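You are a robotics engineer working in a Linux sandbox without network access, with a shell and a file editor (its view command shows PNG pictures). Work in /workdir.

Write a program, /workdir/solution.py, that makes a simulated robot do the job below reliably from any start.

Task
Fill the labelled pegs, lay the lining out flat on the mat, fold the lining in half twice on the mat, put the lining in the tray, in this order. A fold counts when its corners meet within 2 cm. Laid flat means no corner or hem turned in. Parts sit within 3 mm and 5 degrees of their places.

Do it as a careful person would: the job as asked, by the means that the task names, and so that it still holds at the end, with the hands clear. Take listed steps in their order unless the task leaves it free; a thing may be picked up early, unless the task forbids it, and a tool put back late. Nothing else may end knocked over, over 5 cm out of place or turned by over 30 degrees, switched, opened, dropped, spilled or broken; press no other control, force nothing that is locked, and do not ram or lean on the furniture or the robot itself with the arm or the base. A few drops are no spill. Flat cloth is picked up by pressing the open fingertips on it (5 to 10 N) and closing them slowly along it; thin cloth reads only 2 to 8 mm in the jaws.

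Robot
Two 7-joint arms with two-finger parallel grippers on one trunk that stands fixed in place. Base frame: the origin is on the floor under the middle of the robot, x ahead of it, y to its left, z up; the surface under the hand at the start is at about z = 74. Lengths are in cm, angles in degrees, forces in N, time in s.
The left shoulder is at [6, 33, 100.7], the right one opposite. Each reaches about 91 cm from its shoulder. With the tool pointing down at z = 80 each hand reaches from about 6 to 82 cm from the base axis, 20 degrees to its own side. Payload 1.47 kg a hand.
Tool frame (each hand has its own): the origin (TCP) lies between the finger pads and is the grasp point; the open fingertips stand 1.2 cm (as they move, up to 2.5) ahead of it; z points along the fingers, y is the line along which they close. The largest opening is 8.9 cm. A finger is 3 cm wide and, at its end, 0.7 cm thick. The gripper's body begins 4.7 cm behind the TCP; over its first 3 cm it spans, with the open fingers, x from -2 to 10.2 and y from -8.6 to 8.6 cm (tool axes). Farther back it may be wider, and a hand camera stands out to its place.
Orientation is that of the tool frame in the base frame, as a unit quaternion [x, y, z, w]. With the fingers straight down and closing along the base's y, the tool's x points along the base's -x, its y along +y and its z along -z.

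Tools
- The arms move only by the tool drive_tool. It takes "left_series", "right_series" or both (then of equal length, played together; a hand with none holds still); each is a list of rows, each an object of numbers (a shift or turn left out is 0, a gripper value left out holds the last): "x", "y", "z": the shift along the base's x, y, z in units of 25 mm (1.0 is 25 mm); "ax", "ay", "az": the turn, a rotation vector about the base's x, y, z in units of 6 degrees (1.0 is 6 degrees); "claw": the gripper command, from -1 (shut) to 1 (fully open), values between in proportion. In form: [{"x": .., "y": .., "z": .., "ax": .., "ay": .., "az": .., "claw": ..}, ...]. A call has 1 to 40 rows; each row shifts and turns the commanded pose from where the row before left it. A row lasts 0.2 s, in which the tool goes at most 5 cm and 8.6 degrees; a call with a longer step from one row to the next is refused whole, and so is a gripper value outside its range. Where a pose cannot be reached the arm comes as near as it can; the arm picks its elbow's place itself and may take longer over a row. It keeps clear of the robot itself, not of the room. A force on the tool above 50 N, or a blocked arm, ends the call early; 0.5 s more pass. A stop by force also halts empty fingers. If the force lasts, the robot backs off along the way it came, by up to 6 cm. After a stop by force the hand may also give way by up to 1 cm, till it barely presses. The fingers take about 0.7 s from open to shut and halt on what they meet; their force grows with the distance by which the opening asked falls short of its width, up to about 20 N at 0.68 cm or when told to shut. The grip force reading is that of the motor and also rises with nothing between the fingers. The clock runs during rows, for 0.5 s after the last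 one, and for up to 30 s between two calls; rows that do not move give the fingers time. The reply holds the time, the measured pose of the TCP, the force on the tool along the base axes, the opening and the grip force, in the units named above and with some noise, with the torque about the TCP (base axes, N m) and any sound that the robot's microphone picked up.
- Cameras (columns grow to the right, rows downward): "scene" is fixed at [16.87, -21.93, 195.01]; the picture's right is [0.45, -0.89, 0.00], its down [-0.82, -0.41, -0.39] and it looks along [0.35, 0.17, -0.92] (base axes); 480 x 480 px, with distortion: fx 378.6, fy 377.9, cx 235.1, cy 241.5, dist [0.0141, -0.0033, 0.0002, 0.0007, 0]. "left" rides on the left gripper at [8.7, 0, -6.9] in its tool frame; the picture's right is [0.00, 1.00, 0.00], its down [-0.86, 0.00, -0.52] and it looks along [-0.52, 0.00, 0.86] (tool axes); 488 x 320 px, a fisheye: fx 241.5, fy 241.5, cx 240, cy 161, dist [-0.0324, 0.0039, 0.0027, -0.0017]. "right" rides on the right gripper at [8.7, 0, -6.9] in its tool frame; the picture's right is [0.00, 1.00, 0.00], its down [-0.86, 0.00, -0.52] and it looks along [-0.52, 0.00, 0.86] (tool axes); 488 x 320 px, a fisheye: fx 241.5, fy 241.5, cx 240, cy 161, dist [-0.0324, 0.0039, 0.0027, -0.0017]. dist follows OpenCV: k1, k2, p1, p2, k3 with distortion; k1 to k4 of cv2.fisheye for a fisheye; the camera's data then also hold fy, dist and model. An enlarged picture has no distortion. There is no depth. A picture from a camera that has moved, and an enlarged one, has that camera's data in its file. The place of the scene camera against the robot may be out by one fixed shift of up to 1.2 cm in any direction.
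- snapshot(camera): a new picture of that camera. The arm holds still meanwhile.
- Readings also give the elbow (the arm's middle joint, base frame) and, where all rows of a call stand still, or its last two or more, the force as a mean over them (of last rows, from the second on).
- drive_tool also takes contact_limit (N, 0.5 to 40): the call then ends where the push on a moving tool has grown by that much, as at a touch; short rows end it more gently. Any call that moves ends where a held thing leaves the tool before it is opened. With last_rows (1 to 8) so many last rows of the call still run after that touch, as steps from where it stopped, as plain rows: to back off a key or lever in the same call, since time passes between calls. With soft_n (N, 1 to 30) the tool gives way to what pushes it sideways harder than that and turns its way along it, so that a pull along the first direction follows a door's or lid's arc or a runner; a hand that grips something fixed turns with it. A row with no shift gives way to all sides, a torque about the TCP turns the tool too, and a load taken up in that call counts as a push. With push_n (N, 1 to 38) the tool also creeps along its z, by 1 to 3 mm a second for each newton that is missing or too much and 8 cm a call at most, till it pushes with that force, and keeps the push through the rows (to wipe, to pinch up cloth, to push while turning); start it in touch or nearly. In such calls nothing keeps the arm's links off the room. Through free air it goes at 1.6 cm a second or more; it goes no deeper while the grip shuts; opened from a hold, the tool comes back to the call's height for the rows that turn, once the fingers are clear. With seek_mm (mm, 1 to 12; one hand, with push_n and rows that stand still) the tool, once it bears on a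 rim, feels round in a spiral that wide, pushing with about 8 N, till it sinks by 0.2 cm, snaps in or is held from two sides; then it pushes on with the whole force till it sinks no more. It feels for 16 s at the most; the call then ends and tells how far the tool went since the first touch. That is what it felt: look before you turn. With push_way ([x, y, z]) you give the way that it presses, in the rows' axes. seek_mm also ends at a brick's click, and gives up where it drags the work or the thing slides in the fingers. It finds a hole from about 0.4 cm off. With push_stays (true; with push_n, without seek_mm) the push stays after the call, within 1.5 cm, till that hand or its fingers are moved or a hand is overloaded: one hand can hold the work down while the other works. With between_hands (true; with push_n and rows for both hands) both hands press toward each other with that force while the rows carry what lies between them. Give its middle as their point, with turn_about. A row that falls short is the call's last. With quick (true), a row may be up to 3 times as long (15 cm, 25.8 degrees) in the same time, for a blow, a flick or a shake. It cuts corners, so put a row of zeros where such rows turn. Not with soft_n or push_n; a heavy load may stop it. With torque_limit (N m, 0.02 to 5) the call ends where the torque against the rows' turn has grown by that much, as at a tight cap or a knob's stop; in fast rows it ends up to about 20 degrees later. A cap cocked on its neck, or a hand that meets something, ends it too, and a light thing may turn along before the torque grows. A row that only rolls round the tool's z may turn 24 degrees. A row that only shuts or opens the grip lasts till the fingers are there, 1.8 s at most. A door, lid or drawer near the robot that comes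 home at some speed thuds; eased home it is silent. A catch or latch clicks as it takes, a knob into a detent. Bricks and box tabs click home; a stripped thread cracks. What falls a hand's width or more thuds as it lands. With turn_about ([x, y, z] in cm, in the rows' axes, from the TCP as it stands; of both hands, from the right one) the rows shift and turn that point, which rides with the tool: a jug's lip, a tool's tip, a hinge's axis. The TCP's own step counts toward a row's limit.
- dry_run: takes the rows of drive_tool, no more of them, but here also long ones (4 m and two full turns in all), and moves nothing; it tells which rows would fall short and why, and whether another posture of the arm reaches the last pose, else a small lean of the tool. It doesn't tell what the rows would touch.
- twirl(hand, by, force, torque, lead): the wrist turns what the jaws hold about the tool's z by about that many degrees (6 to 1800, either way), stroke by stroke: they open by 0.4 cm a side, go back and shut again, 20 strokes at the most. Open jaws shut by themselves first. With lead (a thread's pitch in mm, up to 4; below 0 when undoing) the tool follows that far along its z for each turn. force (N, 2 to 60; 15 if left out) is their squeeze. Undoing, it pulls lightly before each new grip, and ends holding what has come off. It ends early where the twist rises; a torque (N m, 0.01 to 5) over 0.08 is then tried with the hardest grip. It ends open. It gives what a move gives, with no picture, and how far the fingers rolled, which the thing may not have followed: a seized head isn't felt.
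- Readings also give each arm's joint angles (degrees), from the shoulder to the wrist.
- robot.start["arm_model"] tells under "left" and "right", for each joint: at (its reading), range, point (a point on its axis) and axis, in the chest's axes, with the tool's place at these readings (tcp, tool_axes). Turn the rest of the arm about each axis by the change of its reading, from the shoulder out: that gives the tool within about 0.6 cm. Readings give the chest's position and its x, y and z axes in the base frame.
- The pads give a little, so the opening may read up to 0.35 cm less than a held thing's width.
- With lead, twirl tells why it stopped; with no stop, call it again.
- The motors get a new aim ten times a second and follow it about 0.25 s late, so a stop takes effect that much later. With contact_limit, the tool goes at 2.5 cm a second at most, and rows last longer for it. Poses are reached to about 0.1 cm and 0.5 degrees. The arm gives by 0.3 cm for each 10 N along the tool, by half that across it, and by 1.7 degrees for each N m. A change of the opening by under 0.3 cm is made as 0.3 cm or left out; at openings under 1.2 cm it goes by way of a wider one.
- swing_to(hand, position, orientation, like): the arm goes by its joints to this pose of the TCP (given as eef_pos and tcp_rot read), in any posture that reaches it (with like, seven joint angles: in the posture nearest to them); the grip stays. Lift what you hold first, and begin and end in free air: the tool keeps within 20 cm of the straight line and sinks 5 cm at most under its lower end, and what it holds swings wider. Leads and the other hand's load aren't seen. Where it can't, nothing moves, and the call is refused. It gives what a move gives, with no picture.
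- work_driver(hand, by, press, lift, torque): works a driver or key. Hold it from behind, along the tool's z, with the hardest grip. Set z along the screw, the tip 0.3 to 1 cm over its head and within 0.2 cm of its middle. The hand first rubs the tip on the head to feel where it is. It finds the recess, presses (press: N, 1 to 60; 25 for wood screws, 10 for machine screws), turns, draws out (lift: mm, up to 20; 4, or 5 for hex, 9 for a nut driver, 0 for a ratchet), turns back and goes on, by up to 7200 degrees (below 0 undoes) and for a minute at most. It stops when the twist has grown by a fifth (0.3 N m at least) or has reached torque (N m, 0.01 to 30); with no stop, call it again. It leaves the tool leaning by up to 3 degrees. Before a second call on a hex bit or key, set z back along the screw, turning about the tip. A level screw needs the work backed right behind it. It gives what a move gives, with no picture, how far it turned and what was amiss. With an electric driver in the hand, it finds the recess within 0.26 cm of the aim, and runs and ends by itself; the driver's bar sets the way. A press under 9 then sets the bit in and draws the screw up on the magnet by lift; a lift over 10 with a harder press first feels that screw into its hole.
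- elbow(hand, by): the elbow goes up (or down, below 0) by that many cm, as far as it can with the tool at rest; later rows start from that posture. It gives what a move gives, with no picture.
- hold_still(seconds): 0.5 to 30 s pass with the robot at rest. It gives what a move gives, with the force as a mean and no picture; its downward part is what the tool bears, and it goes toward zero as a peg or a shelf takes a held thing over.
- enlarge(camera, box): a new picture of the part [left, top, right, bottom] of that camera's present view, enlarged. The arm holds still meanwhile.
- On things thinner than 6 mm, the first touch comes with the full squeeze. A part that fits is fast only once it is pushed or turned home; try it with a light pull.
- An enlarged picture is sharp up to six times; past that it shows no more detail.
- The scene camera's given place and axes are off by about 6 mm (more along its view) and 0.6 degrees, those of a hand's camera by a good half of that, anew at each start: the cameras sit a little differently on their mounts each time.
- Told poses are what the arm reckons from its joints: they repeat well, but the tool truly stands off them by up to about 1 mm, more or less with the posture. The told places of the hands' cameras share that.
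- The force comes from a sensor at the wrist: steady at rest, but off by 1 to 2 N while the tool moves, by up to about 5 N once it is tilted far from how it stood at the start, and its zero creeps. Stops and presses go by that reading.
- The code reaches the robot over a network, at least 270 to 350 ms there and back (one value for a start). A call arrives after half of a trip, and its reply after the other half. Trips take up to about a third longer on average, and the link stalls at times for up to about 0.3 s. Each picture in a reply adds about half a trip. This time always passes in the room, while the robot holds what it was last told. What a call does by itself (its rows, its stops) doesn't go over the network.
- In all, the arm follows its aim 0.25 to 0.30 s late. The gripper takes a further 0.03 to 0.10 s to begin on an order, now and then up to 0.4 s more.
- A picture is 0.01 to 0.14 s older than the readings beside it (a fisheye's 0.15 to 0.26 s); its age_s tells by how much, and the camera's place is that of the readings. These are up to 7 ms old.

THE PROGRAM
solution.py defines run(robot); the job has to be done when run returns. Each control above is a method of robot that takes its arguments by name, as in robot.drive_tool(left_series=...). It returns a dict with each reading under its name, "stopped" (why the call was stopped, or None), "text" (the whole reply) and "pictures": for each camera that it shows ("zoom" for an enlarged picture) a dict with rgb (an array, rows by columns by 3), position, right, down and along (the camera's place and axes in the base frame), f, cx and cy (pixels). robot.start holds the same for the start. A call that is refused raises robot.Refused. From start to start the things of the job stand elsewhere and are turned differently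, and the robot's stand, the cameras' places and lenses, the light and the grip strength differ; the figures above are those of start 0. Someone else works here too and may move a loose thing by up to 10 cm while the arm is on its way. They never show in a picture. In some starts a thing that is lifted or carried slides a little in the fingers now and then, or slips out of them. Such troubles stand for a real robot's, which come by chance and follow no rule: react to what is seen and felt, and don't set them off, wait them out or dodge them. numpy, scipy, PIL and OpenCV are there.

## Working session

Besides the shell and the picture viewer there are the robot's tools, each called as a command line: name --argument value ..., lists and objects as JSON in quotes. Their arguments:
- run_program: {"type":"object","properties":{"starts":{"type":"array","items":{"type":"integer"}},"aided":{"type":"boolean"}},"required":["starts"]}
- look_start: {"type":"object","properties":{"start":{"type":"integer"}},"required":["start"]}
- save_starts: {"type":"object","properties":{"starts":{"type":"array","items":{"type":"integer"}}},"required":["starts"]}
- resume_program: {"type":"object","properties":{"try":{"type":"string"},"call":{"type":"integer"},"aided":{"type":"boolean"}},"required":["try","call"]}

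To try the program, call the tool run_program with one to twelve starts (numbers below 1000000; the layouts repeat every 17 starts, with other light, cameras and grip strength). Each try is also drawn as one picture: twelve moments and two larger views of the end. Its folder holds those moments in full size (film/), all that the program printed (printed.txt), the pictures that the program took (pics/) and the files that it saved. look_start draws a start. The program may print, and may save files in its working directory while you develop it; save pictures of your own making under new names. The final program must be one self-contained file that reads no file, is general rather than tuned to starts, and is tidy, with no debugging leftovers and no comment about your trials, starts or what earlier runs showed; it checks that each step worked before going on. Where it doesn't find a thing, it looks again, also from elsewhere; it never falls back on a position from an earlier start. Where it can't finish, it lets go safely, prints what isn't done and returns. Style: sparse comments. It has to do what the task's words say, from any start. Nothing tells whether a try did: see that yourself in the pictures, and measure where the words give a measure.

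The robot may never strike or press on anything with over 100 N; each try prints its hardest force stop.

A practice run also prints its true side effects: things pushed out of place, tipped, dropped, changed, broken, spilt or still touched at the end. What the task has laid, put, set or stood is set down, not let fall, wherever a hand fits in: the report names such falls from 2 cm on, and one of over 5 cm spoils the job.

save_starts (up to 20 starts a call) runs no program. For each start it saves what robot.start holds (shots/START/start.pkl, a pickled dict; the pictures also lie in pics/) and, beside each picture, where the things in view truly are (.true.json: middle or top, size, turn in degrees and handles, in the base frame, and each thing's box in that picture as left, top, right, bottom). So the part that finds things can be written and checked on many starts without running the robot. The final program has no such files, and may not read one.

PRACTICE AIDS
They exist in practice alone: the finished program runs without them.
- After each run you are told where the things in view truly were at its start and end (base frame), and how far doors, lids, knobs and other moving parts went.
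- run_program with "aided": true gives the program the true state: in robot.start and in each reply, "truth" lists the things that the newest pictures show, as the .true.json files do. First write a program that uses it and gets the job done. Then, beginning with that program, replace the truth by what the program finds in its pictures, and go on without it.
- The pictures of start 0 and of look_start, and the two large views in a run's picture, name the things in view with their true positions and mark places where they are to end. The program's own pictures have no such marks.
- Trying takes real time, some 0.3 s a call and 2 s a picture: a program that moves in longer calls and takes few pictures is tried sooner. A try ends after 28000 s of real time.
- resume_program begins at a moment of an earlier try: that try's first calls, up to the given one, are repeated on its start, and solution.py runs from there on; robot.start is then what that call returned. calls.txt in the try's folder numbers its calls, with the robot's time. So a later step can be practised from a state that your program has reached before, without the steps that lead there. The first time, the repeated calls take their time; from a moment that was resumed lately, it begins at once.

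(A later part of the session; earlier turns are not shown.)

```bash
cd /workdir; cat dev/p1_core.py
```

```text
"""Fill the tray's pegs, lay the lining flat, fold it twice and put it in the tray.

Lengths are in cm and angles in degrees, in the base frame. A hand's pose is
[x, y, z, yaw, lean x, lean y]: the lean is the way in which the fingers tilt from straight down.
"""
import cv2
import numpy as np
from scipy import ndimage, optimize
from scipy.spatial.transform import Rotation

HANDS = ("left", "right")
OTHER = {"left": "right", "right": "left"}
SIDE = {"left": 1.0, "right": -1.0}
SHOULDER = {"left": np.array([6.0, 33.0, 100.7]), "right": np.array([6.0, -33.0, 100.7])}
DOWN = np.diag([-1.0, 1.0, -1.0])
FULL_OPEN = 8.9
TABLE = 74.0


class Failed(Exception):
    """A step that could not be done."""


def heading(angle):
    return np.array([np.cos(np.radians(angle)), np.sin(np.radians(angle))])


def bearing(v):
    return float(np.degrees(np.arctan2(v[1], v[0])))


def wrap(angle, period=360.0):
    return (angle + period / 2) % period - period / 2


def length(v):
    return float(np.linalg.norm(v))


def unit(v):
    return np.asarray(v, float) / max(length(v), 1e-9)


def left_of(v):
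    return np.array([-v[1], v[0]])


def pose(xy, z, yaw=0.0, lean=(0.0, 0.0)):
    return np.array([xy[0], xy[1], z, yaw, lean[0], lean[1]], float)


def raised(p, dz):
    return p + [0, 0, dz, 0, 0, 0]


def axes_of(p):
    tilt = Rotation.from_rotvec([p[5], -p[4], 0.0], degrees=True)
    return (tilt * Rotation.from_euler("z", p[3], degrees=True)).as_matrix() @ DOWN


def middle_yaw(hand, xy):
    """The yaw at which the wrist's last joint is in the middle of its range."""
    return bearing(np.asarray(xy)[:2] - SHOULDER[hand][:2]) + 180.0 * SIDE[hand]


def yaw_choices(hand, xy, yaw, period=180.0, span=170.0):
    mid = middle_yaw(hand, xy)
    base = mid + wrap(yaw - mid, period)
    return [base + k * period for k in range(-4, 5) if abs(base + k * period - mid) <= span]


def spare_reach(hand, p):
    """By how much the arm could stretch farther at this pose."""
    along = axes_of(p)[:, 2]
    v = p[:3] - 24.7 * along - SHOULDER[hand]
    axial = float(v @ along)
    return 64.6 - float(np.hypot(axial, length(v - axial * along) - 7.6))


def reaches(hand, p, spare=1.0):
    wrist = p[:3] - 24.7 * axes_of(p)[:, 2] - SHOULDER[hand]
    return spare_reach(hand, p) > spare and length(wrist) > 16.5


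def gap_to_line(points, start, end):
    share = np.clip((points - start) @ (end - start) / max(length(end - start) ** 2, 1e-9), 0, 1)
    return np.linalg.norm(points - start - np.multiply.outer(share, end - start), axis=-1)


def claw_of(width):
    return float(np.clip(2 * width / FULL_OPEN - 1, -1, 1))


class Arms:
    """The robot's two arms, moved by poses."""

    def __init__(self, robot):
        self.robot = robot
        self.reading = robot.start
        self.holding = {}  # for each hand on a corner, its yaw less the way in which that corner opens
        self.squint = 0.0  # how far to the side the right camera sees what is between the fingers

    def call(self, name, **args):
        try:
            reply = getattr(self.robot, name)(**args)
        except self.robot.Refused as refusal:
            raise Failed(f"the robot refused {name}: {refusal}") from None
        if "left_eef_pos" in reply:
            self.reading = reply
        return reply

    def at(self, hand):
        place = np.array(self.reading[hand + "_eef_pos"], float)
        axes = Rotation.from_quat(self.reading[hand + "_tcp_rot"]).as_matrix()
        along = axes[:, 2]
        lean = unit(along[:2]) * np.degrees(np.arctan2(length(along[:2]), -along[2]))
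        level = Rotation.from_rotvec([-lean[1], lean[0], 0.0], degrees=True).as_matrix() @ axes @ DOWN
        guess = middle_yaw(hand, place) + SIDE[hand] * self.reading[hand + "_joint angles"][6]
        return pose(place, place[2], guess + wrap(bearing(level[:, 0]) - guess), lean)

    def width(self, hand):
        return float(self.reading[hand + "_grip_width"])

    def force(self, hand):
        return np.array(self.reading.get(hand + "_mean force", self.reading[hand + "_wrist_force"]), float)

    def rows(self, stops, step=4.5, turn=8.0, widths=None):
        """Rows that take the hands through these stops, each a dict of hand and pose."""
        now = {hand: self.at(hand) for stop in stops for hand in stop}
        series = {hand: [] for hand in now}
        for stop in stops:
            spans = {hand: stop.get(hand, now[hand]) - now[hand] for hand in now}
            count = max(max(length(d[:3]) / step, length(d[3:]) / turn) for d in spans.values())
            count = max(1, int(np.ceil(count)))
            for hand, span in spans.items():
                for _ in range(count):
                    after = now[hand] + span / count
                    spin = Rotation.from_matrix(axes_of(after) @ axes_of(now[hand]).T).as_rotvec(degrees=True)
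                    values = np.r_[span[:3] / count / 2.5, spin / 6.0]
                    series[hand].append(dict(zip(("x", "y", "z", "ax", "ay", "az"), map(float, values))))
                    now[hand] = after
        for hand, width in (widths or {}).items():
            series[hand][0]["claw"] = claw_of(width)
        return series

    def play(self, series, **options):
        count = len(next(iter(series.values())))
        for first in range(0, count, 40):
            part = {hand + "_series": rows[first:first + 40] for hand, rows in series.items()}
            reply = self.call("drive_tool", **part, **options)
            if reply["stopped"]:
                break
        return reply

    def go(self, *stops, step=4.5, turn=8.0, widths=None, **options):
        return self.play(self.rows(stops, step, turn, widths), **options)

    def move(self, hand, *poses, width=None, **options):
        return self.go(*({hand: p} for p in poses), widths=None if width is None else {hand: width}, **options)

    def grip(self, widths, count=1, **options):
        """Take the jaws to these widths, evenly over so many rows."""
        series = {hand: [{"claw": claw_of(w)} for w in np.linspace(self.width(hand), width, count + 1)[1:]] + [{}]
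                  for hand, width in widths.items()}
        return self.play(series, **options)

    def snap(self, camera, box=None):
        if box is None:
            picture = dict(self.call("snapshot", camera=camera)["pictures"][camera])
        else:
            picture = dict(self.call("enlarge", camera=camera, box=box)["pictures"]["zoom"])
        picture["image"] = balanced(picture["rgb"])[0]
        return picture

    def lift(self, hands, by, **options):
        return self.go({hand: raised(self.at(hand), by) for hand in hands}, **options)

    def is_at(self, hand, p):
        return length(self.at(hand)[:3] - p[:3]) < 0.6 and length(self.at(hand)[3:] - p[3:]) < 4


# ---------------------------------------------------------------- pictures

def frame_of(picture):
    return np.array([picture["right"], picture["down"], picture["along"]], float)


def project(picture, points):
    """Pixels of points in the base frame."""
    local = (np.asarray(points, float) - picture["position"]) @ frame_of(picture).T
    radius = np.maximum(np.hypot(local[..., 0], local[..., 1]), 1e-9)
    if picture.get("model") == "fisheye":
        angle = np.minimum(np.arctan2(radius, local[..., 2]), 1.5)
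        scale = angle * np.polyval(np.r_[picture["dist"][::-1], 1.0], angle ** 2) / radius
    else:
        scale = 1.0 / np.maximum(local[..., 2], 1e-3)
    return local[..., :2] * scale[..., None] * [picture["f"], picture.get("fy", picture["f"])] + [
        picture["cx"], picture["cy"]]


def rays(picture, pixels):
    """Unit directions in the base frame through these pixels."""
    flat = (np.asarray(pixels, float) - [picture["cx"], picture["cy"]]) / [
        picture["f"], picture.get("fy", picture["f"])]
    radius = np.maximum(np.linalg.norm(flat, axis=-1, keepdims=True), 1e-9)
    angle = np.arctan(radius)
    if picture.get("model") == "fisheye":
        angle = radius
        for _ in range(8):
            angle = radius / np.polyval(np.r_[picture["dist"][::-1], 1.0], angle ** 2)
    return np.concatenate([flat / radius * np.sin(angle), np.cos(angle)], -1) @ frame_of(picture)


def on_level(picture, pixels, z):
    way = rays(picture, pixels)
    return picture["position"] + way * (z - picture["position"][2]) / np.minimum(way[..., 2:], -1e-3)


MAT_COLOUR = np.array([72.0, 105.0, 91.0])


def balanced(rgb, gain=None):
    """The picture with each channel scaled so that the green mat has its usual colour, and that scale."""
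    image = rgb.astype(np.float32)
    if gain is None:
        hsv = cv2.cvtColor(image / 255, cv2.COLOR_RGB2HSV)
        mat = (hsv[..., 0] > 85) & (hsv[..., 0] < 200) & (hsv[..., 1] > 0.15) & (hsv[..., 2] > 0.15)
        gain = MAT_COLOUR / np.median(image[mat], axis=0) if mat.mean() > 0.02 else np.ones(3)
    return image * np.asarray(gain, np.float32), gain


def hsv_of(image):
    return cv2.cvtColor(np.maximum(image, 0).astype(np.float32) / 255, cv2.COLOR_RGB2HSV).transpose(2, 0, 1)
```

```bash
cd /workdir; cat dev/p6_fold.py dev/p7_run.py dev/dbg.py
```

```text
# ---------------------------------------------------------------- folding the lining

LANE, RIM, OVERHANG, BITE = 45.0, 2.0, 2.6, 2.0


def find_edge(arms, home):
    """The y of the table's left edge, which lies a rim's width beyond the mat."""
    found = []
    for turned in (False, True):
        picture = look_down(arms, "left", np.array([LANE, home[1] + 49]), 100, turned)
        plan = Plan(picture, picture["position"][:2], 16, TABLE, 0.1)
        green = ndimage.binary_opening(plan.masks["green"], iterations=3)
        found.append(np.median(np.where(green, plan.grid[..., 1], -np.inf).max(1)[100:220]))
    log('edge', found)
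    return np.mean(found) + RIM


def measure(arms, hand, xy, z=112):
    """The outermost corners as the mean of two opposite views, which cancels the camera's errors."""
    untwist(arms)
    views = [see(arms, hand, xy, z, turned) for turned in (False, True)]
    return np.mean([outline.points[outline.outermost()] for outline in views], axis=0)


def fold_first(arms, home):
    """Pinch a crest along the middle, lift it until both halves hang free and draw them out on the mat."""
    corners = measure(arms, "right", home)
    log('flat', str(corners).replace('\n', ''), sides_of(corners)); truth(arms, 'FLAT')
    right, left = corners[:2].mean(0), corners[2:].mean(0)
    way = unit(left - right)
    arms.holding = dict.fromkeys(HANDS, 0)
    pinch(arms, {"left": pose(left - 3 * way, TOUCH, bearing(way) + 180),
                 "right": pose(right + 3 * way, TOUCH, bearing(way) - 180)})
    gap, free = length(arms.at("left")[:2] - arms.at("right")[:2]), TABLE + 0.7 + SHORT / 2

    def stop(x, z, lean=0.0):
        return {hand: pose(home + [x, SIDE[hand] * gap / 2], z, 90 + 180 * SIDE[hand], [-lean, 0]) for hand in HANDS}

    bear(arms, {hand: raised(arms.at(hand), 8) for hand in HANDS}, stop(-12.5, free + 2), step=2.5)
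    bear(arms, stop(-7, free - 0.7), stop(-0.5, free - 5.2, 14), stop(7, TABLE + 6, 35), stop(9.5, TABLE + 3.9, 35), step=2)
    arms.grip(dict.fromkeys(HANDS, 3))
    arms.holding.clear()
    arms.go(stop(12, TABLE + 8, 35), stop(9.5, TABLE + 14), step=2)
    truth(arms, 'FOLD1')


def slide(arms, *stops):
    """Press on the folded lining with the open left hand and slide it through these places and yaws."""
    drag(arms, *({"left": pose(xy, TOUCH, yaw)} for xy, yaw in stops), width=7, push=5)


def long_way(corners):
    return unit(corners[2:].mean(0) - corners[:2].mean(0))


def take_end(arms, corners, edge, size):
    """Slide the folded lining until its left end overhangs the table's edge and take that end by its faces.

    Returns a function that gives the hand's stop for a run towards the other end, a height and a lean.
    """
    def stop(run, z, lean):
        return {"left": tips_at(end - (BITE + run) * way, TABLE + z, way, lean)}

    end, way = corners[2:].mean(0), long_way(corners)
    for _ in range(4):
        start = end - (OVERHANG + 6.5) * way
        slide(arms, (start, bearing(way) + 90), ([LANE, min(start[1] + 6, edge - 6.5)], 180), ([LANE, edge - 6.5], 180))
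        corners = measure(arms, "left", [LANE, edge + OVERHANG - size + 4], 106)
        way = long_way(corners)
        end = corners[:2].mean(0) + size * way
        log('piece', str(corners).replace('\n', ''), sides_of(corners), 'end', end); truth(arms, 'SLIDE')
        if abs(end[1] - edge - OVERHANG) > 0.7 or abs(bearing(way) - 90) > 4:
            continue
        arms.go(stop(-5, 10, -30), stop(-5, 0, -75), widths={"left": 4.4})
        rep(arms, 'before', ['left'])
        arms.go(stop(-2.5, -0.4, -75), stop(0, -0.1, -75), step=0.6, contact_limit=4)
        arms.grip({"left": 0}, 4)
        rep(arms, 'faces', ['left'])
        arms.call('enlarge', camera='left', box=[150, 70, 340, 260])
        if arms.width("left") > 0.08:
            arms.holding = {"left": 0}
            return stop
        arms.go(stop(-5, 0, -75), stop(-5, 10, -30), widths={"left": 4.4})
    raise Failed("the end of the folded lining cannot be taken")


def check_piece(corners, size):
    """Layers that do not meet make the folded lining wider, longer or askew."""
    excess = sides_of(corners) - [SHORT / 2, size, SHORT / 2, size]
    skew = length(corners[2] - corners[0]) - length(corners[3] - corners[1])
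    log('CHECK', excess, round(skew, 1))
    if abs(excess).max() > 2.5:
        raise Failed("the corners of the folded lining do not meet")
    return corners


def fold_second(arms, home, edge):
    """Carry the strip's left end over onto its right end."""
    stop = take_end(arms, check_piece(measure(arms, "left", home + [0, 6], 108), LONG), edge, LONG)
    half = LONG / 2 - BITE
    bear(arms, stop(1, 4, -55), stop(half / 2, half / 2 + 1.5, -25), stop(half, half - 0.5, 0), step=2)
    bear(arms, stop(1.5 * half, half / 2 + 1.5, 25), stop(2 * half - 1.8, 4.5, 42), step=2)
    bear(arms, stop(2 * half, 1.5, 45), step=1)
    rep(arms, 'down', ['left'])
    arms.grip({"left": 1.6})
    arms.holding.clear()
    arms.go(stop(2 * half + 3.5, 3.5, 45), stop(2 * half + 3.5, 12, 20), step=1.5)
    truth(arms, 'FOLD2')


def raise_crest(arms, edge):
    """Bend the second fold upwards at the table's edge, so that a finger cannot ride over it."""
    stop = take_end(arms, check_piece(measure(arms, "left", [LANE, edge - 27], 100), LONG / 2), edge, LONG / 2)
    bear(arms, stop(0.5, 1, -50), stop(1.5, 1, 0), stop(2.5, 1, 30), step=1)
    arms.grip({"left": 2.5})
    arms.holding.clear()
    arms.go(stop(0, 6, 30), stop(0, 12, 0), step=1.5)
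    truth(arms, 'CURL')


def take_crest(arms, near):
    for _ in range(3):
        corners = check_piece(measure(arms, "right", near - [0, 6], 100), LONG / 2)
        crest, way = corners[:2].mean(0), long_way(corners)
        land(arms, {"right": tips_at(crest + 0.2 * way, TABLE + 0.4, way, 8, -3)}, 3.6)
        arms.play({"right": [{}] * 7 + claw_rows(3.6, 0, 6, 1.5 * way) + [{}]}, push_n=5)
        rep(arms, 'crest', ['right'])
        arms.call('enlarge', camera='right', box=[150, 70, 340, 260])
        if arms.width("right") > 0.4:
            arms.holding = {"right": 0}
            return
        arms.grip({"right": 2})
        arms.lift(["right"], 8)
    raise Failed("the folded lining cannot be picked up")


def put_in_tray(arms, edge):
    """Turn the raised crest towards the tray, take it and draw the lining low over the tray's wall."""
    raise_crest(arms, edge)
    tray = find_tray(arms)
    corners = measure(arms, "left", [LANE, edge - 14], 100)
    spot, ready = [LANE, edge - 31], tray.place(-3.8, 32)
    slide(arms, (corners.mean(0), bearing(long_way(corners))), (spot, 110), (spot, 270), (ready, 270 + tray.yaw))
    truth(arms, 'TURNED')
    take_crest(arms, ready)

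    def stop(y, z, lean):
        return {"right": tips_at(tray.place(-3.8, y), TABLE + z, tray.axes[1], lean, -3)}

    bear(arms, stop(21, 4, 20), stop(15, 6, 40), stop(0, 5.5, 40), stop(-6.1, 4, 35), stop(-8.6, 2, 35), step=1.5)
    rep(arms, 'laid', ['right'])
    arms.grip({"right": 2})
    arms.holding.clear()
    arms.go(stop(-10.3, 5.5, 35), stop(-11, 14, 10), step=1.5)
    corners = measure(arms, "right", tray.well, 100)
    truth(arms, 'TRAY')
    tray = find_tray(arms)
    log('in well', abs((corners - tray.well) @ tray.axes.T).max(0))
    if (abs((check_piece(corners, LONG / 2) - tray.well) @ tray.axes.T) > [10.8, 12.2]).any():
        raise Failed("the lining is not in the tray")


# ---------------------------------------------------------------- the job

def stow_lining(arms, home, to_do):
    """Lay the lining flat, fold it twice and put it in the tray; where a step fails, begin anew."""
    steps = list(to_do)
    for tries_left in (2, 1, 0):
        to_do[:] = steps
        lay_flat(arms, home)
        to_do.pop(0)
        try:
            edge = find_edge(arms, home)
            fold_first(arms, home)
            fold_second(arms, home, edge)
            to_do.pop(0)
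            put_in_tray(arms, edge)
            to_do.pop(0)
            return
        except Failed as trouble:
            log('ANEW', trouble)
            if not tries_left:
                raise
            put_down(arms, home)


def run(robot):
    arms = Arms(robot)
    to_do = ["fill the pegs", "lay the lining flat", "fold it twice", "put it in the tray"]
    try:
        home = np.array([40.0, fill_pegs(arms).middle[1] + 36.5])
        to_do.pop(0)
        board, rim = find_board(arms), home[1] + 51.5
        try:
            move_board(arms, (board[0] + [0, np.clip(home[1] + 30 - board[0][1], 0, 15)], board[1]), rim)
            log('CLOTH', arms.reading['time_s'])
            stow_lining(arms, home, to_do)
        finally:
            put_down(arms, home)
            to_do.append("put the board back")
            move_board(arms, board, rim)
            to_do.pop()
        if find_tray(arms).pegs:
            to_do.append("fill the pegs")
    except Failed as trouble:
        log('FAILED', trouble)
        print("Stopped:", trouble)
        let_go(arms)
    arms.go(REST)
    if to_do:
        print("Not done:", "; ".join(to_do))


import time as _t, pickle as _pk, builtins as _b
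np.set_printoptions(precision=1, suppress=True, linewidth=170)
_T0 = _t.time()
def log(*a):
    with open('log.txt', 'a') as f: _b.print(*a, file=f)
def lin(a):
    return [t for t in a.reading.get('truth', []) if t['name'] == 'lining']
def rep(a, tag='', hands=HANDS):
    o = a.reading
    s = ' '.join(f"{h[0]}{a.at(h)[:4]} F{a.force(h)} w{a.width(h)}/{o[h+'_finger_force']}" for h in hands)
    l = lin(a)
    log(f"[{tag}] t{o['time_s']} r{_t.time()-_T0:.0f} {s}", *( [str(l[0]['own_corners']).replace(' ',''), l[0]['lies_open']] if l else []))
_call = Arms.call
def _logged(self, name, **args):
    r = _call(self, name, **args)
    for line in r.get('text', '').split('\n'):
        if any(k in line for k in ('out of reach', 'sound', 'heard', 'microphone', 'stopped')) and 'as much as was asked' not in line:
            log('   !!', r.get('time_s'), line[:260])
    return r
Arms.call = _logged
def short(c): return {k: np.round(v, 2 if k == 'crooked' else 1).tolist() for k, v in c.items() if k not in ('sides', 'index', 'blunt')}
def truth(a, tag):
    l = lin(a)
    if not l: return log(tag, 'no truth')
    k = np.array(l[0]['own_corners'])
    g = [round(length(k[i] - k[j]), 1) for i, j in ((0, 1), (2, 3), (0, 3), (1, 2), (0, 2), (1, 3))]
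    log(tag, 't', a.reading['time_s'], 'gaps', g, 'open', l[0]['lies_open'], 'top', l[0]['top_z'], str(l[0]['own_corners']).replace(' ', ''))
```

```bash
cd /workdir; cat dev/p5_spread.py
```

```text
# ---------------------------------------------------------------- handling the lining

LONG, SHORT = 39.6, 32.4
TOUCH, BRINK = TABLE + 2.4, 22.0
TENT, ALONG, INSIDE = 4.2, 4.3, 1.6
TIP = 2.3
SPREAD, ROUNDS = 0.65, 36


def find_board(arms, edge=np.inf):
    """The middle of the board's right end, and the way to its left end, which may overhang the table's edge."""
    for view in (REST["left"], pose([40, 38], 104, 20, [-16, 0])):
        picture = look_from(arms, "left", view)
        plan = Plan(picture, under(picture), 26, TABLE + 0.8, 0.2)
        plan.near &= (plan.grid[..., 0] > 23) & (plan.grid[..., 1] < edge - 1.5)
        for points in plan.blobs("wood", 90):
            middle, yaw, long, short = box_round(points)
            yaw = 90 + wrap(yaw - 90, 180)
            if long < 27 and (long > 21 or points[:, 1].max() > edge - 2) and abs(short - 7.5) < 1.5:
                return middle - long / 2 * heading(yaw), yaw
    raise Failed("the board is not in view")


def slide_board(arms, board, goal):
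    """Take the board by its long edges and slide it to this place of its right end and this yaw."""
    grasp, release = (pose(end + 8 * heading(yaw), TABLE + 1.75, yaw) for end, yaw in (board, goal))
    arms.move("left", raised(grasp, 8), raised(grasp, 2), width=FULL_OPEN)
    arms.move("left", grasp, step=0.5, contact_limit=4)
    if arms.at("left")[2] < grasp[2] + 0.45:
        arms.grip({"left": 6.8}, 3)
        arms.move("left", raised(release, 0.2), step=1.5)
        arms.grip({"left": FULL_OPEN}, 2)
    arms.lift(["left"], 9)


def move_board(arms, goal, edge=np.inf):
    for _ in range(4):
        board = find_board(arms, edge)
        log('board', board, goal)
        if length(board[0] - goal[0]) < 2 and abs(board[1] - goal[1]) < 10:
            return
        slide_board(arms, board, goal)
    raise Failed("the board does not slide to its place")


def in_reach(hand, p):
    """This pose, with the fingers leaning outwards as far as the reach calls for."""
    way = unit(p[:2] - SHOULDER[hand][:2])
    leans = (p + np.r_[0, 0, 0, 0, angle * way] for angle in range(0, 50, 5))
    return next((q for q in leans if spare_reach(hand, q) > 2.5), p)


def tips_at(xy, z, way, lean, side=1):
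    """The pose with the fingertips at this point, closing along `way` and leaning along it."""
    p = pose(xy, z, bearing(way) + 90 * side, lean * way)
    p[:3] -= TIP * axes_of(p)[:, 2]
    return p


def look_down(arms, hand, xy, z, turned=False):
    """A picture from a camera straight over this place, with the hand as usual or turned half round."""
    mid = middle_yaw(hand, xy)
    yaw = 180.0 * SIDE[hand] if turned else float(np.clip(360 * round(mid / 360), mid - 168, mid + 168))
    view = pose(xy + 6.5 * heading(yaw), z, yaw, -16 * heading(yaw))
    arms.go({hand: view, **parked(arms, [hand])}, widths={hand: FULL_OPEN})
    return arms.snap(hand)


def see(arms, hand, xy, z=112, turned=False):
    return Outline(look_down(arms, hand, np.asarray(xy), z, turned))


def closer(arms, hand, outline):
    """The same outline from an enlarged picture, if that holds all of it."""
    if not outline.seen.all():
        return outline
    low, high = outline.pixels.min(0) - 14, outline.pixels.max(0) + 14
    sharper = Outline(arms.snap(hand, [int(v) for v in np.clip(np.r_[low, high], 0, [487, 319, 487, 319])]))
    return sharper if sharper.seen.all() else outline


def survey(arms, home):
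    untwist(arms)
    for hand, shift in (("right", [0, 0]), ("left", [5, 30]), ("right", [0, -34])):
        picture = look_down(arms, hand, home + shift, 112)
        if lining_mask(picture["image"]).any():
            break
    outline = Outline(picture)
    if length(outline.middle - home) > 14 or not outline.seen.all():
        xy = np.clip(outline.middle, [36, -42], [52, 36])
        hand = "left" if xy[1] > 0 else "right"
        outline = see(arms, hand, xy, 104 if xy[0] > 44 else 112)
    return closer(arms, hand, outline)


def claw_rows(start, end, count, shift=(0, 0)):
    return [dict(claw=claw_of(width), x=shift[0] / count / 2.5, y=shift[1] / count / 2.5)
            for width in np.linspace(start, end, count + 1)[1:]]


def land(arms, spots, width):
    """Bring the fingertips to just over these spots."""
    high = {hand: in_reach(hand, raised(spot, np.clip(arms.at(hand)[2] - spot[2], 3, 14))) for hand, spot in spots.items()}
    if any(not arms.is_at(hand, rest) for hand, rest in parked(arms, spots).items()):
        arms.go(parked(arms, spots))
    arms.go(high, {hand: raised(spot, 2.5) for hand, spot in spots.items()}, widths=dict.fromkeys(spots, width))
    if not all(arms.is_at(hand, raised(spot, 2.5)) for hand, spot in spots.items()):
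        raise Failed("the lining is out of reach")
    arms.go({hand: raised(spot, 0.5) for hand, spot in spots.items()}, step=0.5, contact_limit=8)


def check_hold(arms):
    if any(arms.width(hand) < 0.08 for hand in arms.holding):
        raise Failed("the lining is not in the fingers")


def pinch(arms, spots, push=8, width=TENT):
    """Raise a pleat under each hand; the hands close in as far as the pleats shorten the lining between them."""
    land(arms, spots, width)
    series = {}
    for hand, spot in spots.items():
        jaws, towards = heading(spot[3] + 90), unit(spots.get(OTHER[hand], spot)[:2] - spot[:2])
        series[hand] = [{}] * 3 + claw_rows(width, 0, 5, (jaws @ towards) * jaws * width / 2) + [{}]
    arms.play(series, push_n=push)
    arms.lift(spots, 3, step=1.5)
    rep(arms, 'pinched', spots)
    check_hold(arms)


def unpinch(arms, outward, lean=0.0):
    """Lay the short ends outwards, then open the fingers on the mat, which pulls the pleats out."""
    stops, series = [{}, {}, {}], {}
    for hand, out in outward.items():
        here = arms.at(hand)
        for stop, (back, z, tilt) in zip(stops, [(0, 5, lean), (3, 0.9, lean), (2.5, 0.6, 0)]):
            stop[hand] = pose(here[:2] - back * out, TOUCH + z, here[3], tilt * out)
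        series[hand] = [{}] * 4 + claw_rows(0.3, TENT + 0.4, 7, 4.8 * out) + [{}]
        del arms.holding[hand]
    arms.go(*stops, step=1.2)
    rep(arms, 'touched', outward)
    arms.play(series, push_n=5)
    arms.lift(outward, 7)
    rep(arms, 'released', [])


def tip_ways(arms, hands):
    """For each of these hands, the way along its jaws on which the tip of its corner lies."""
    jaws = {hand: heading(arms.at(hand)[3] + 90) for hand in hands}
    return {hand: -way * np.sign(way @ heading(arms.at(hand)[3] - arms.holding[hand])) for hand, way in jaws.items()}


def bear(arms, *stops, step=3.0):
    """Move hands that hold the lining."""
    stops = [{hand: in_reach(hand, p) for hand, p in stop.items()} for stop in stops]
    arms.go(*stops, step=step)
    check_hold(arms)
    if any(length(arms.at(hand)[:3] - p[:3]) > 3 for hand, p in stops[-1].items()):
        raise Failed("the lining cannot be carried there")


def put_down(arms, home):
    """Lower whatever part of the lining the hands hold to the mat and let go of it."""
    hands = list(arms.holding)
    arms.holding.clear()
    if hands:
        low = {hand: pose(np.clip(arms.at(hand)[:2], home - [12, 17], home + [12, 42]), TOUCH + 3, arms.at(hand)[3])
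               for hand in hands}
        arms.go(low, step=3)
        arms.grip(dict.fromkeys(hands, TENT))
    arms.go({hand: raised(arms.at(hand), max(0.0, 90 - arms.at(hand)[2])) for hand in HANDS})


# ---------------------------------------------------------------- laying the lining flat

def at_corner(arms, hand, corner, towards, facing):
    """The pose that pinches one hem near the corner, such that the hand can turn the corner to `facing`."""
    u, v = sorted(corner["sides"], key=lambda side: -side @ towards)
    xy = corner["tip"] + ALONG * u + INSIDE * unit(v - (v @ u) * u)
    turn = wrap(facing - bearing(corner["inward"]))
    yaw = min(yaw_choices(hand, xy, bearing(u) + 90, span=186), key=lambda y: abs(y + turn - 80 * SIDE[hand]))
    yaw = float(np.clip(yaw, middle_yaw(hand, xy) - 172, middle_yaw(hand, xy) + 172))
    arms.holding[hand] = yaw + turn - facing
    return pose(xy, TOUCH, yaw)


def flaw(corner):
    """How unlike a plain, flat corner of the lining this one is."""
    runs = min(max(corner["runs"]), 7) + min(*corner["runs"], 5)
    return abs(corner["angle"] - 88) + 100 * corner["crooked"] + 4 * (12 - runs)


def better_side(corner, outline):
    """The corner's straighter side, or the one that seems the longer where both are straight."""
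    if min(corner["runs"]) < 9:
        return corner["sides"][int(np.argmax(corner["runs"]))]
    return max(corner["sides"], key=lambda side: ((outline.points - corner["tip"]) @ side).max())


def is_free(arms, hand, xy):
    """Whether this hand can get at this place, clear of the table's edge, the leaflet and the other hand."""
    return (xy[0] > BRINK + 2.5 and (xy[0] < FAR_LIMIT - 2 or xy[1] > 27) and reaches(hand, pose(xy, TOUCH + 3), 2)
            and length(xy - arms.at(OTHER[hand])[:2]) > 20 * (OTHER[hand] in arms.holding))


def free_corners(arms, hand, home, outline):
    return [corner for corner in outline.corners()
            if corner["tip"][1] > home[1] - 23 and is_free(arms, hand, corner["tip"] + 3 * corner["inward"])]


def abreast(arms, middle, gap, z, splay=0):
    """The hands side by side; the held corners face each other, turned away from the robot by `splay`."""
    return {hand: pose(middle + [0, SIDE[hand] * gap / 2], z, arms.holding[hand] - SIDE[hand] * (90 - splay))
            for hand in HANDS}


def tauten(arms, middle, z, splay=0):
    """Lift the lining, draw the hands apart until it is taut and return their distance."""
    gap = length(arms.at("left")[:3] - arms.at("right")[:3]) - 1.5
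    bear(arms, {hand: raised(arms.at(hand), 6) for hand in HANDS}, abreast(arms, middle, gap, z, splay))
    apart = abreast(arms, middle, 50, z, splay)
    arms.go({hand: np.r_[apart[hand][:4], arms.at(hand)[4:]] for hand in HANDS}, step=0.5, contact_limit=3)
    check_hold(arms)
    rep(arms, 'taut')
    return length(arms.at("left")[:3] - arms.at("right")[:3]) - 0.5


def lay_by_hem(arms, home, gap, drop):
    """Let the lining hang from the hem between the hands, draw it out towards the robot and let go."""
    top = TOUCH + drop - INSIDE

    def stop(x, z):
        return abreast(arms, home + [x, 0], gap, z, 45)

    bear(arms, stop(15, top + 2))
    bear(arms, stop(13, top - 1), stop(1, (top + TOUCH) / 2), stop(-9, TOUCH + 6), stop(-12, TOUCH + 5), step=2.5)
    unpinch(arms, tip_ways(arms, HANDS))


def trail(arms, home):
    """Let the lining hang from the left hand and lay it down as a rope."""
    here, yaw = arms.at("left"), arms.holding["left"] - 90
    bear(arms, {"left": pose(here[:2] * 0.6 + [17, 10], 106, here[3] * 0.6 + yaw * 0.4)},
         {"left": pose([43, 12], 127, yaw, [12, -8])}, {"left": pose(home + [2, -10], 126, yaw, [18, -28])}, step=4)
    bear(arms, {"left": pose(home + [3, 18], 103, yaw, [5, -5])}, {"left": pose(home + [3, 42], 82, yaw)}, step=3.5)


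def fetch(arms, home, outline):
    """Lift the lining by its middle, which undoes folds, and lower it on the free part of the mat."""
    tray, hand = find_tray(arms), "left" if outline.middle[1] > home[1] else "right"
    grid = outline.middle + np.mgrid[-20:21:2, -20:21:2].reshape(2, -1).T
    spots = [xy for xy in grid if outline.depth(xy) > 2 and is_free(arms, hand, xy)
             and tray.level(xy + 3.5 * SQUARE).max() < DECK]
    if not spots:
        raise Failed("the lining is out of reach")
    spot = pose(max(spots, key=outline.depth), TOUCH, 90 * SIDE[hand])
    arms.holding[hand] = 0
    pinch(arms, {hand: spot})
    bear(arms, {hand: raised(spot, 24)}, {hand: pose(home + [0, 10], TOUCH + 16, spot[3])})
    put_down(arms, home)


def open_out(arms, home, outline, missed):
    """From any state: the rope's tail is a corner, and the stretched diagonal lays the next corner bare."""
    corners = [corner for corner in free_corners(arms, "left", home, outline)
               if all(length(corner["tip"] - tip) > 2.5 for tip in missed)]
    if not corners or outline.area > 0.88 * np.prod(box_round(outline.points)[2:]):
        return fetch(arms, home, outline)
    corner = min(corners, key=lambda c: flaw(c) + c["tip"][0] / 3)
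    log('corner', short(corner), round(flaw(corner)))
    missed.append(corner["tip"])
    pinch(arms, {"left": at_corner(arms, "left", corner, better_side(corner, outline), -90)})
    missed.clear()
    trail(arms, home)
    rep(arms, 'trailed', ['left'])
    held, corners = arms.at("left")[:2], free_corners(arms, "right", home, see(arms, "right", home + [2, 2], 104))
    if not corners:
        raise Failed("the lining's tail is out of reach")
    corner = max(corners, key=lambda c: length(c["tip"] - held) - flaw(c) / 8)
    log('tail', short(corner), round(flaw(corner)))
    pinch(arms, {"right": at_corner(arms, "right", corner, corner["sides"][int(np.argmax(corner["runs"]))], 90)})
    gap = tauten(arms, home + [-10, 6], 104)
    for _ in range(2):
        log('gap', round(gap, 1))
        middle = home + [0, gap / 2 - 16]
        bear(arms, abreast(arms, middle + [-12, 0], gap, 104), abreast(arms, middle + [9, 0], gap, 82),
             abreast(arms, middle + [13, 0], gap, TOUCH + 4), step=2.5)
        unpinch(arms, tip_ways(arms, ["left"]))
        held, outline = arms.at("right")[:2], see(arms, "left", home + [0, 12], 104)
        corners = [c for c in free_corners(arms, "left", home, outline)
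                   if 24 < length(c["tip"] - held) < 40 and c["tip"][0] < held[0] - 10]
        for c in corners: log('  ', short(c), round(flaw(c)), round(length(c['tip'] - held), 1))
        rep(arms, 'triangle', []); log('area', round(outline.area / LONG / SHORT, 2))
        if not corners or outline.area > SPREAD * LONG * SHORT:
            return unpinch(arms, tip_ways(arms, ["right"]))
        corner = min(corners, key=lambda c: flaw(c) - length(c["tip"] - held))
        pinch(arms, {"left": at_corner(arms, "left", corner, held - corner["tip"], -45)})
        gap = tauten(arms, home + [4, 2], 104, 45)
        if gap < LONG - 3:
            break
    log('hem gap', round(gap, 1))
    lay_by_hem(arms, home, gap, SHORT if length(corner["tip"] - held) > SHORT - 1 else LONG)


def sides_of(corners):
    return np.linalg.norm(corners - np.roll(corners, -1, 0), axis=1)


def is_plain(corner):
    return corner["blunt"] < 0.8 and abs(corner["angle"] - 90) < 13 and corner["crooked"] < 0.15


class Sheet:
    """How a spread lining differs from a flat one. Its corners run counter-clockwise from the near right one."""

    def __init__(self, outline):
        self.outline = outline
        self.slant = bearing(outline.axes[0])
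        indices = outline.outermost()
        corners = [outline.corner(index, 2.6, 7) for index in indices]
        self.points = outline.points[indices]
        self.plain = np.array([is_plain(corner) for corner in corners])
        boxed = [(outline.stretch(index, -12, 12) @ outline.axes.T * signs).max(0) * signs @ outline.axes
                 for index, signs in zip(indices, SQUARE)]
        self.tips = np.where(self.plain[:, None], [corner["tip"] for corner in corners], boxed)
        sides = sides_of(self.tips)
        deep, wide = sides[[0, 2]].max() - SHORT, sides[[1, 3]].max() - SHORT
        self.lengthwise = deep > 1.8 > wide
        self.seems_lengthwise = wide < 1.8 and (deep > 1.8 or abs(wide) < abs(deep))
        scale = np.clip(np.max(sides / [SHORT, LONG, SHORT, LONG]), 0.98, 1.02)
        self.lack = [SHORT, LONG, SHORT, LONG] - sides / scale
        self.share = outline.area / (LONG * SHORT * scale ** 2)
        skew = length(self.tips[2] - self.tips[0]) - length(self.tips[3] - self.tips[1])
        dent = -min(outline.depth(xy) for a, b in zip(self.tips, np.roll(self.tips, 1, 0)) for xy in np.linspace(a, b, 12)[2:-2])
        self.full = self.lack.max() < 1.1 and self.share > 0.95 and abs(skew) < 2.2 and dent < 0.9
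        log('  share', round(self.share, 3), 'lack', self.lack, 'skew', round(skew, 1), 'hem', round(dent, 1), 'spread',
            [f"{'+' if p else '-'}{c['blunt']:.1f}/{c['angle']:.0f}/{c['crooked']:.2f}" for c, p in zip(corners, self.plain)], round(self.slant))

    def inside(self, k, along, deep):
        """The place so far from this corner along its near or far hem, and so far inside that hem."""
        return self.tips[k] + along * unit(self.tips[3 - k] - self.tips[k]) + deep * unit(self.tips[k ^ 1] - self.tips[k])

    def comb_spots(self):
        """Two places along the far hem for the hands to take, if it is long enough."""
        spots = {}
        for hand, k in (("left", 2), ("right", 1)):
            places = [self.inside(k, along, 4.9) for along in range(4, 12)]
            spots[hand] = next((xy for xy in places if self.outline.depth(xy) > 3.2), places[-1])
        return spots if length(spots["left"] - spots["right"]) > 21 and spots["left"][0] > BRINK + 10 else None

    def look_at_corners(self, arms):
        """From straight above, a corner that stands up looks blunt too."""
        for k in (0, 1, 3, 2):
            outline = see(arms, "right" if k < 2 else "left", self.tips[k], 93, k in (1, 2))
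            corner = outline.corner(np.linalg.norm(outline.points - self.tips[k], axis=1).argmin(), 2.6, 7)
            self.plain[k] = is_plain(corner)
            log('  close', k, f"{corner['blunt']:.1f}/{corner['angle']:.0f}/{corner['crooked']:.2f}")


def comb(arms, home, sheet):
    """Take the lining by a pleat along its far hem and draw it up over the table's edge."""
    yaw = bearing(sheet.tips[2] - sheet.tips[1])
    arms.holding = dict.fromkeys(HANDS, 0)
    pinch(arms, {hand: pose(xy, TOUCH, yaw + 180 * SIDE[hand]) for hand, xy in sheet.comb_spots().items()})
    gap = length(arms.at("left")[:2] - arms.at("right")[:2])

    def stop(x, z, lean=0):
        return {hand: pose([x, home[1] + SIDE[hand] * gap / 2], z, 90 + 180 * SIDE[hand], [-lean, 0]) for hand in HANDS}

    top = 112 if sheet.seems_lengthwise else 106
    bear(arms, {hand: raised(arms.at(hand), 12) for hand in HANDS}, stop(36, top), stop(BRINK - 2.4, top, 15))
    rep(arms, 'hang')
    bear(arms, stop(BRINK - 2.4, 90, 15))
    rep(arms, 'low'); log(*[arms.reading[h + k] for h in HANDS for k in ('_elbow', '_joint angles')])
    bear(arms, stop(28, 86, 15), stop(40, 83), stop(home[0] + SHORT / 2 - 7, TOUCH + 5), step=2)
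    rep(arms, 'drawn')
    unpinch(arms, dict.fromkeys(HANDS, heading(0)), 25)


def drag(arms, first, *stops, width=0, push=4):
    """Press on the lining with the fingertips at the first stop and slide it along through the others."""
    land(arms, first, width)
    level = [{hand: np.r_[p[:2], arms.at(hand)[2], p[3:]] for hand, p in stop.items()} for stop in stops]
    arms.play({hand: [{}] * 8 + rows + [{}] for hand, rows in arms.rows(level, 1.2, 5.5).items()}, push_n=push)
    rep(arms, 'dragged', first)
    arms.lift(first, 6)


def flanking(left, right):
    return {"left": pose(left, TOUCH, 90), "right": pose(right, TOUCH, -90)}


def turn(arms, home, sheet, by):
    """Press near two opposite corners and turn the lining by this angle, clear of the leaflet and the tray."""
    outline, first = sheet.outline, 90 - by / 2
    line = outline.middle + np.outer(np.linspace(-19, 19, 77), heading(first))
    line = [xy for xy in line if outline.depth(xy) > 2.2 and xy[0] > BRINK + 2.5]
    if len(line) < 50:
        raise Failed("the lining is too narrow to be turned")
    middle, radius = (line[0] + line[-1]) / 2, length(line[-1] - line[0]) / 2
    path = [(middle, 0)]
    for angle in np.linspace(0, by, 10):
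        x, y = ((outline.points - middle) @ [heading(angle), heading(angle + 90)]).T
        ahead = min(home[0] - (x.min() + x.max()) / 2, FAR_LIMIT - 1.5 - x.max())
        path.append(([max(ahead, BRINK + 2.5 + radius * abs(heading(first + angle)[0])),
                      home[1] + max(-(y.min() + y.max()) / 2, -22.5 - y.min())], angle))
    log('turn', round(radius, 1), middle, round(by))
    drag(arms, *({hand: pose(centre + SIDE[hand] * radius * heading(first + angle), TOUCH,
                             first + angle - 90 + 90 * SIDE[hand]) for hand in HANDS} for centre, angle in path))


def stretch(arms, home, sheet):
    """Press on the two corners that lie too close together by the most, and draw them to their places."""
    corners, wanted = sheet.tips, home + SQUARE * [SHORT / 2, LONG / 2]
    pairs = [pair for pair in ((2, 0), (3, 1), (2, 1), (3, 0)) if corners[pair, 0].min() > BRINK + 0.6] or [(2, 1)]
    pair = max(pairs, key=lambda p: length(wanted[p[0]] - wanted[p[1]]) - length(corners[p[0]] - corners[p[1]]))
    spots = [sheet.inside(k, 2.2, 1.3) + sheet.points[k] - corners[k] for k in pair]
    shifts = [wanted[k] - corners[k] + 0.4 * unit(wanted[k] - wanted[other]) for k, other in (pair, pair[::-1])]
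    log('pair', pair)
    drag(arms, *(flanking(*np.maximum(xy, [BRINK + 2.4, -np.inf])) for xy in (spots, np.add(spots, shifts))))


def wipe(arms, home, sheet):
    """Slide the near hem over the table's edge and draw it back, which opens corners that are turned under."""
    near = np.array([sheet.inside(k, 6, 12) for k in (3, 0)])
    far = np.array([sheet.inside(k, 4, 3) for k in (2, 1)])
    shift = np.array([BRINK + 2.5, home[1]]) - [near[:, 0].min(), near[:, 1].mean()]
    drag(arms, flanking(*near), flanking(*(near + shift)))
    drag(arms, flanking(*(far + shift)), flanking(*(far - far.mean(0) + home + [SHORT / 2 - 3, 0])))


def brush(arms, sheet, k):
    """Brush outwards just over this corner, which opens a flap, while the other hand holds the lining down."""
    hand, tip, way = "right" if k < 2 else "left", sheet.tips[k], unit(SQUARE[k] @ sheet.outline.axes)
    yaw = min(yaw_choices(hand, tip, bearing(way) + 90, span=176), key=lambda y: abs(tip[0] - 9 * heading(y)[0] - 40))

    def stop(back):
        p = tips_at(tip - back * way, TABLE, way, 10)
        return np.r_[p[:3], yaw, p[4:]]

    anchor = tip - 33 * way
    land(arms, {hand: stop(2 * abs(sheet.outline.depth(tip)) + 3.5),
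                OTHER[hand]: pose(anchor, TOUCH, min(yaw_choices(OTHER[hand], anchor, yaw), key=abs))}, 0)
    arms.play({OTHER[hand]: [{}] * 8}, push_n=4, push_stays=True)
    arms.move(hand, raised(stop(0.5), 0.45), raised(stop(-1.5), 0.35), step=0.6)
    rep(arms, 'brushed')
    arms.lift(HANDS, 6)


def remedy(sheet, done):
    """The next step, given the steps that were done since the lining was last opened out."""
    marks = [k for k, step in enumerate(done) if step in ("comb", "wipe", "turn")]
    last, recent = (done[marks[-1]], done[marks[-1]:]) if marks else (None, done)
    nearly, may_comb = sheet.share > 0.9, sheet.comb_spots() is not None
    if sheet.share < SPREAD - 0.08 * bool(marks) or len(done) > 26 or done.count("trouble") > 2:
        return "open"
    if abs(sheet.slant) > 22 and "align" not in recent:
        return "align"
    if "comb" not in done and not nearly and "stretch" not in done:
        return "comb" if may_comb else "turn" if len(marks) < 3 else "open"
    if sheet.lengthwise or (sheet.seems_lengthwise and last != "turn"):
        return "turn"
    if done[-2:] == ["turn", "turn"] and sheet.share < 0.8 and may_comb:
        return "comb"
    if not sheet.full and recent.count("stretch") < (4 if nearly else 3):
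        return "stretch"
    for k in np.flatnonzero(~sheet.plain):
        if nearly and k not in recent:
            return k
    if nearly and not sheet.plain[[0, 3]].all() and last != "wipe":
        return "wipe"
    return "comb" if last == "turn" and may_comb and sheet.plain[[1, 2]].any() else "turn"


def lay_flat(arms, home):
    done, missed = [], []
    for _ in range(ROUNDS):
        try:
            outline = survey(arms, home)
            rep(arms, 'LOOK', [])
            sheet = Sheet(outline)
            if sheet.full and sheet.plain.all():
                sheet.look_at_corners(arms)
                if sheet.plain.all():
                    return
            step = remedy(sheet, done)
            log('STEP', step, [arms.reading[h + '_joint angles'] for h in HANDS])
            done = [] if step == "open" else done + [step]
            if step == "open":
                open_out(arms, home, outline, missed)
            elif step == "align":
                turn(arms, home, sheet, -sheet.slant)
            elif step == "turn":
                turn(arms, home, sheet, max(-96, -90 - sheet.slant))
            elif step in range(4):
                brush(arms, sheet, step)
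            else:
                dict(comb=comb, stretch=stretch, wipe=wipe)[step](arms, home, sheet)
        except Failed as trouble:
            log('TROUBLE', trouble)
            done.append("trouble")
            put_down(arms, home)
    raise Failed("the lining does not lie flat")
```

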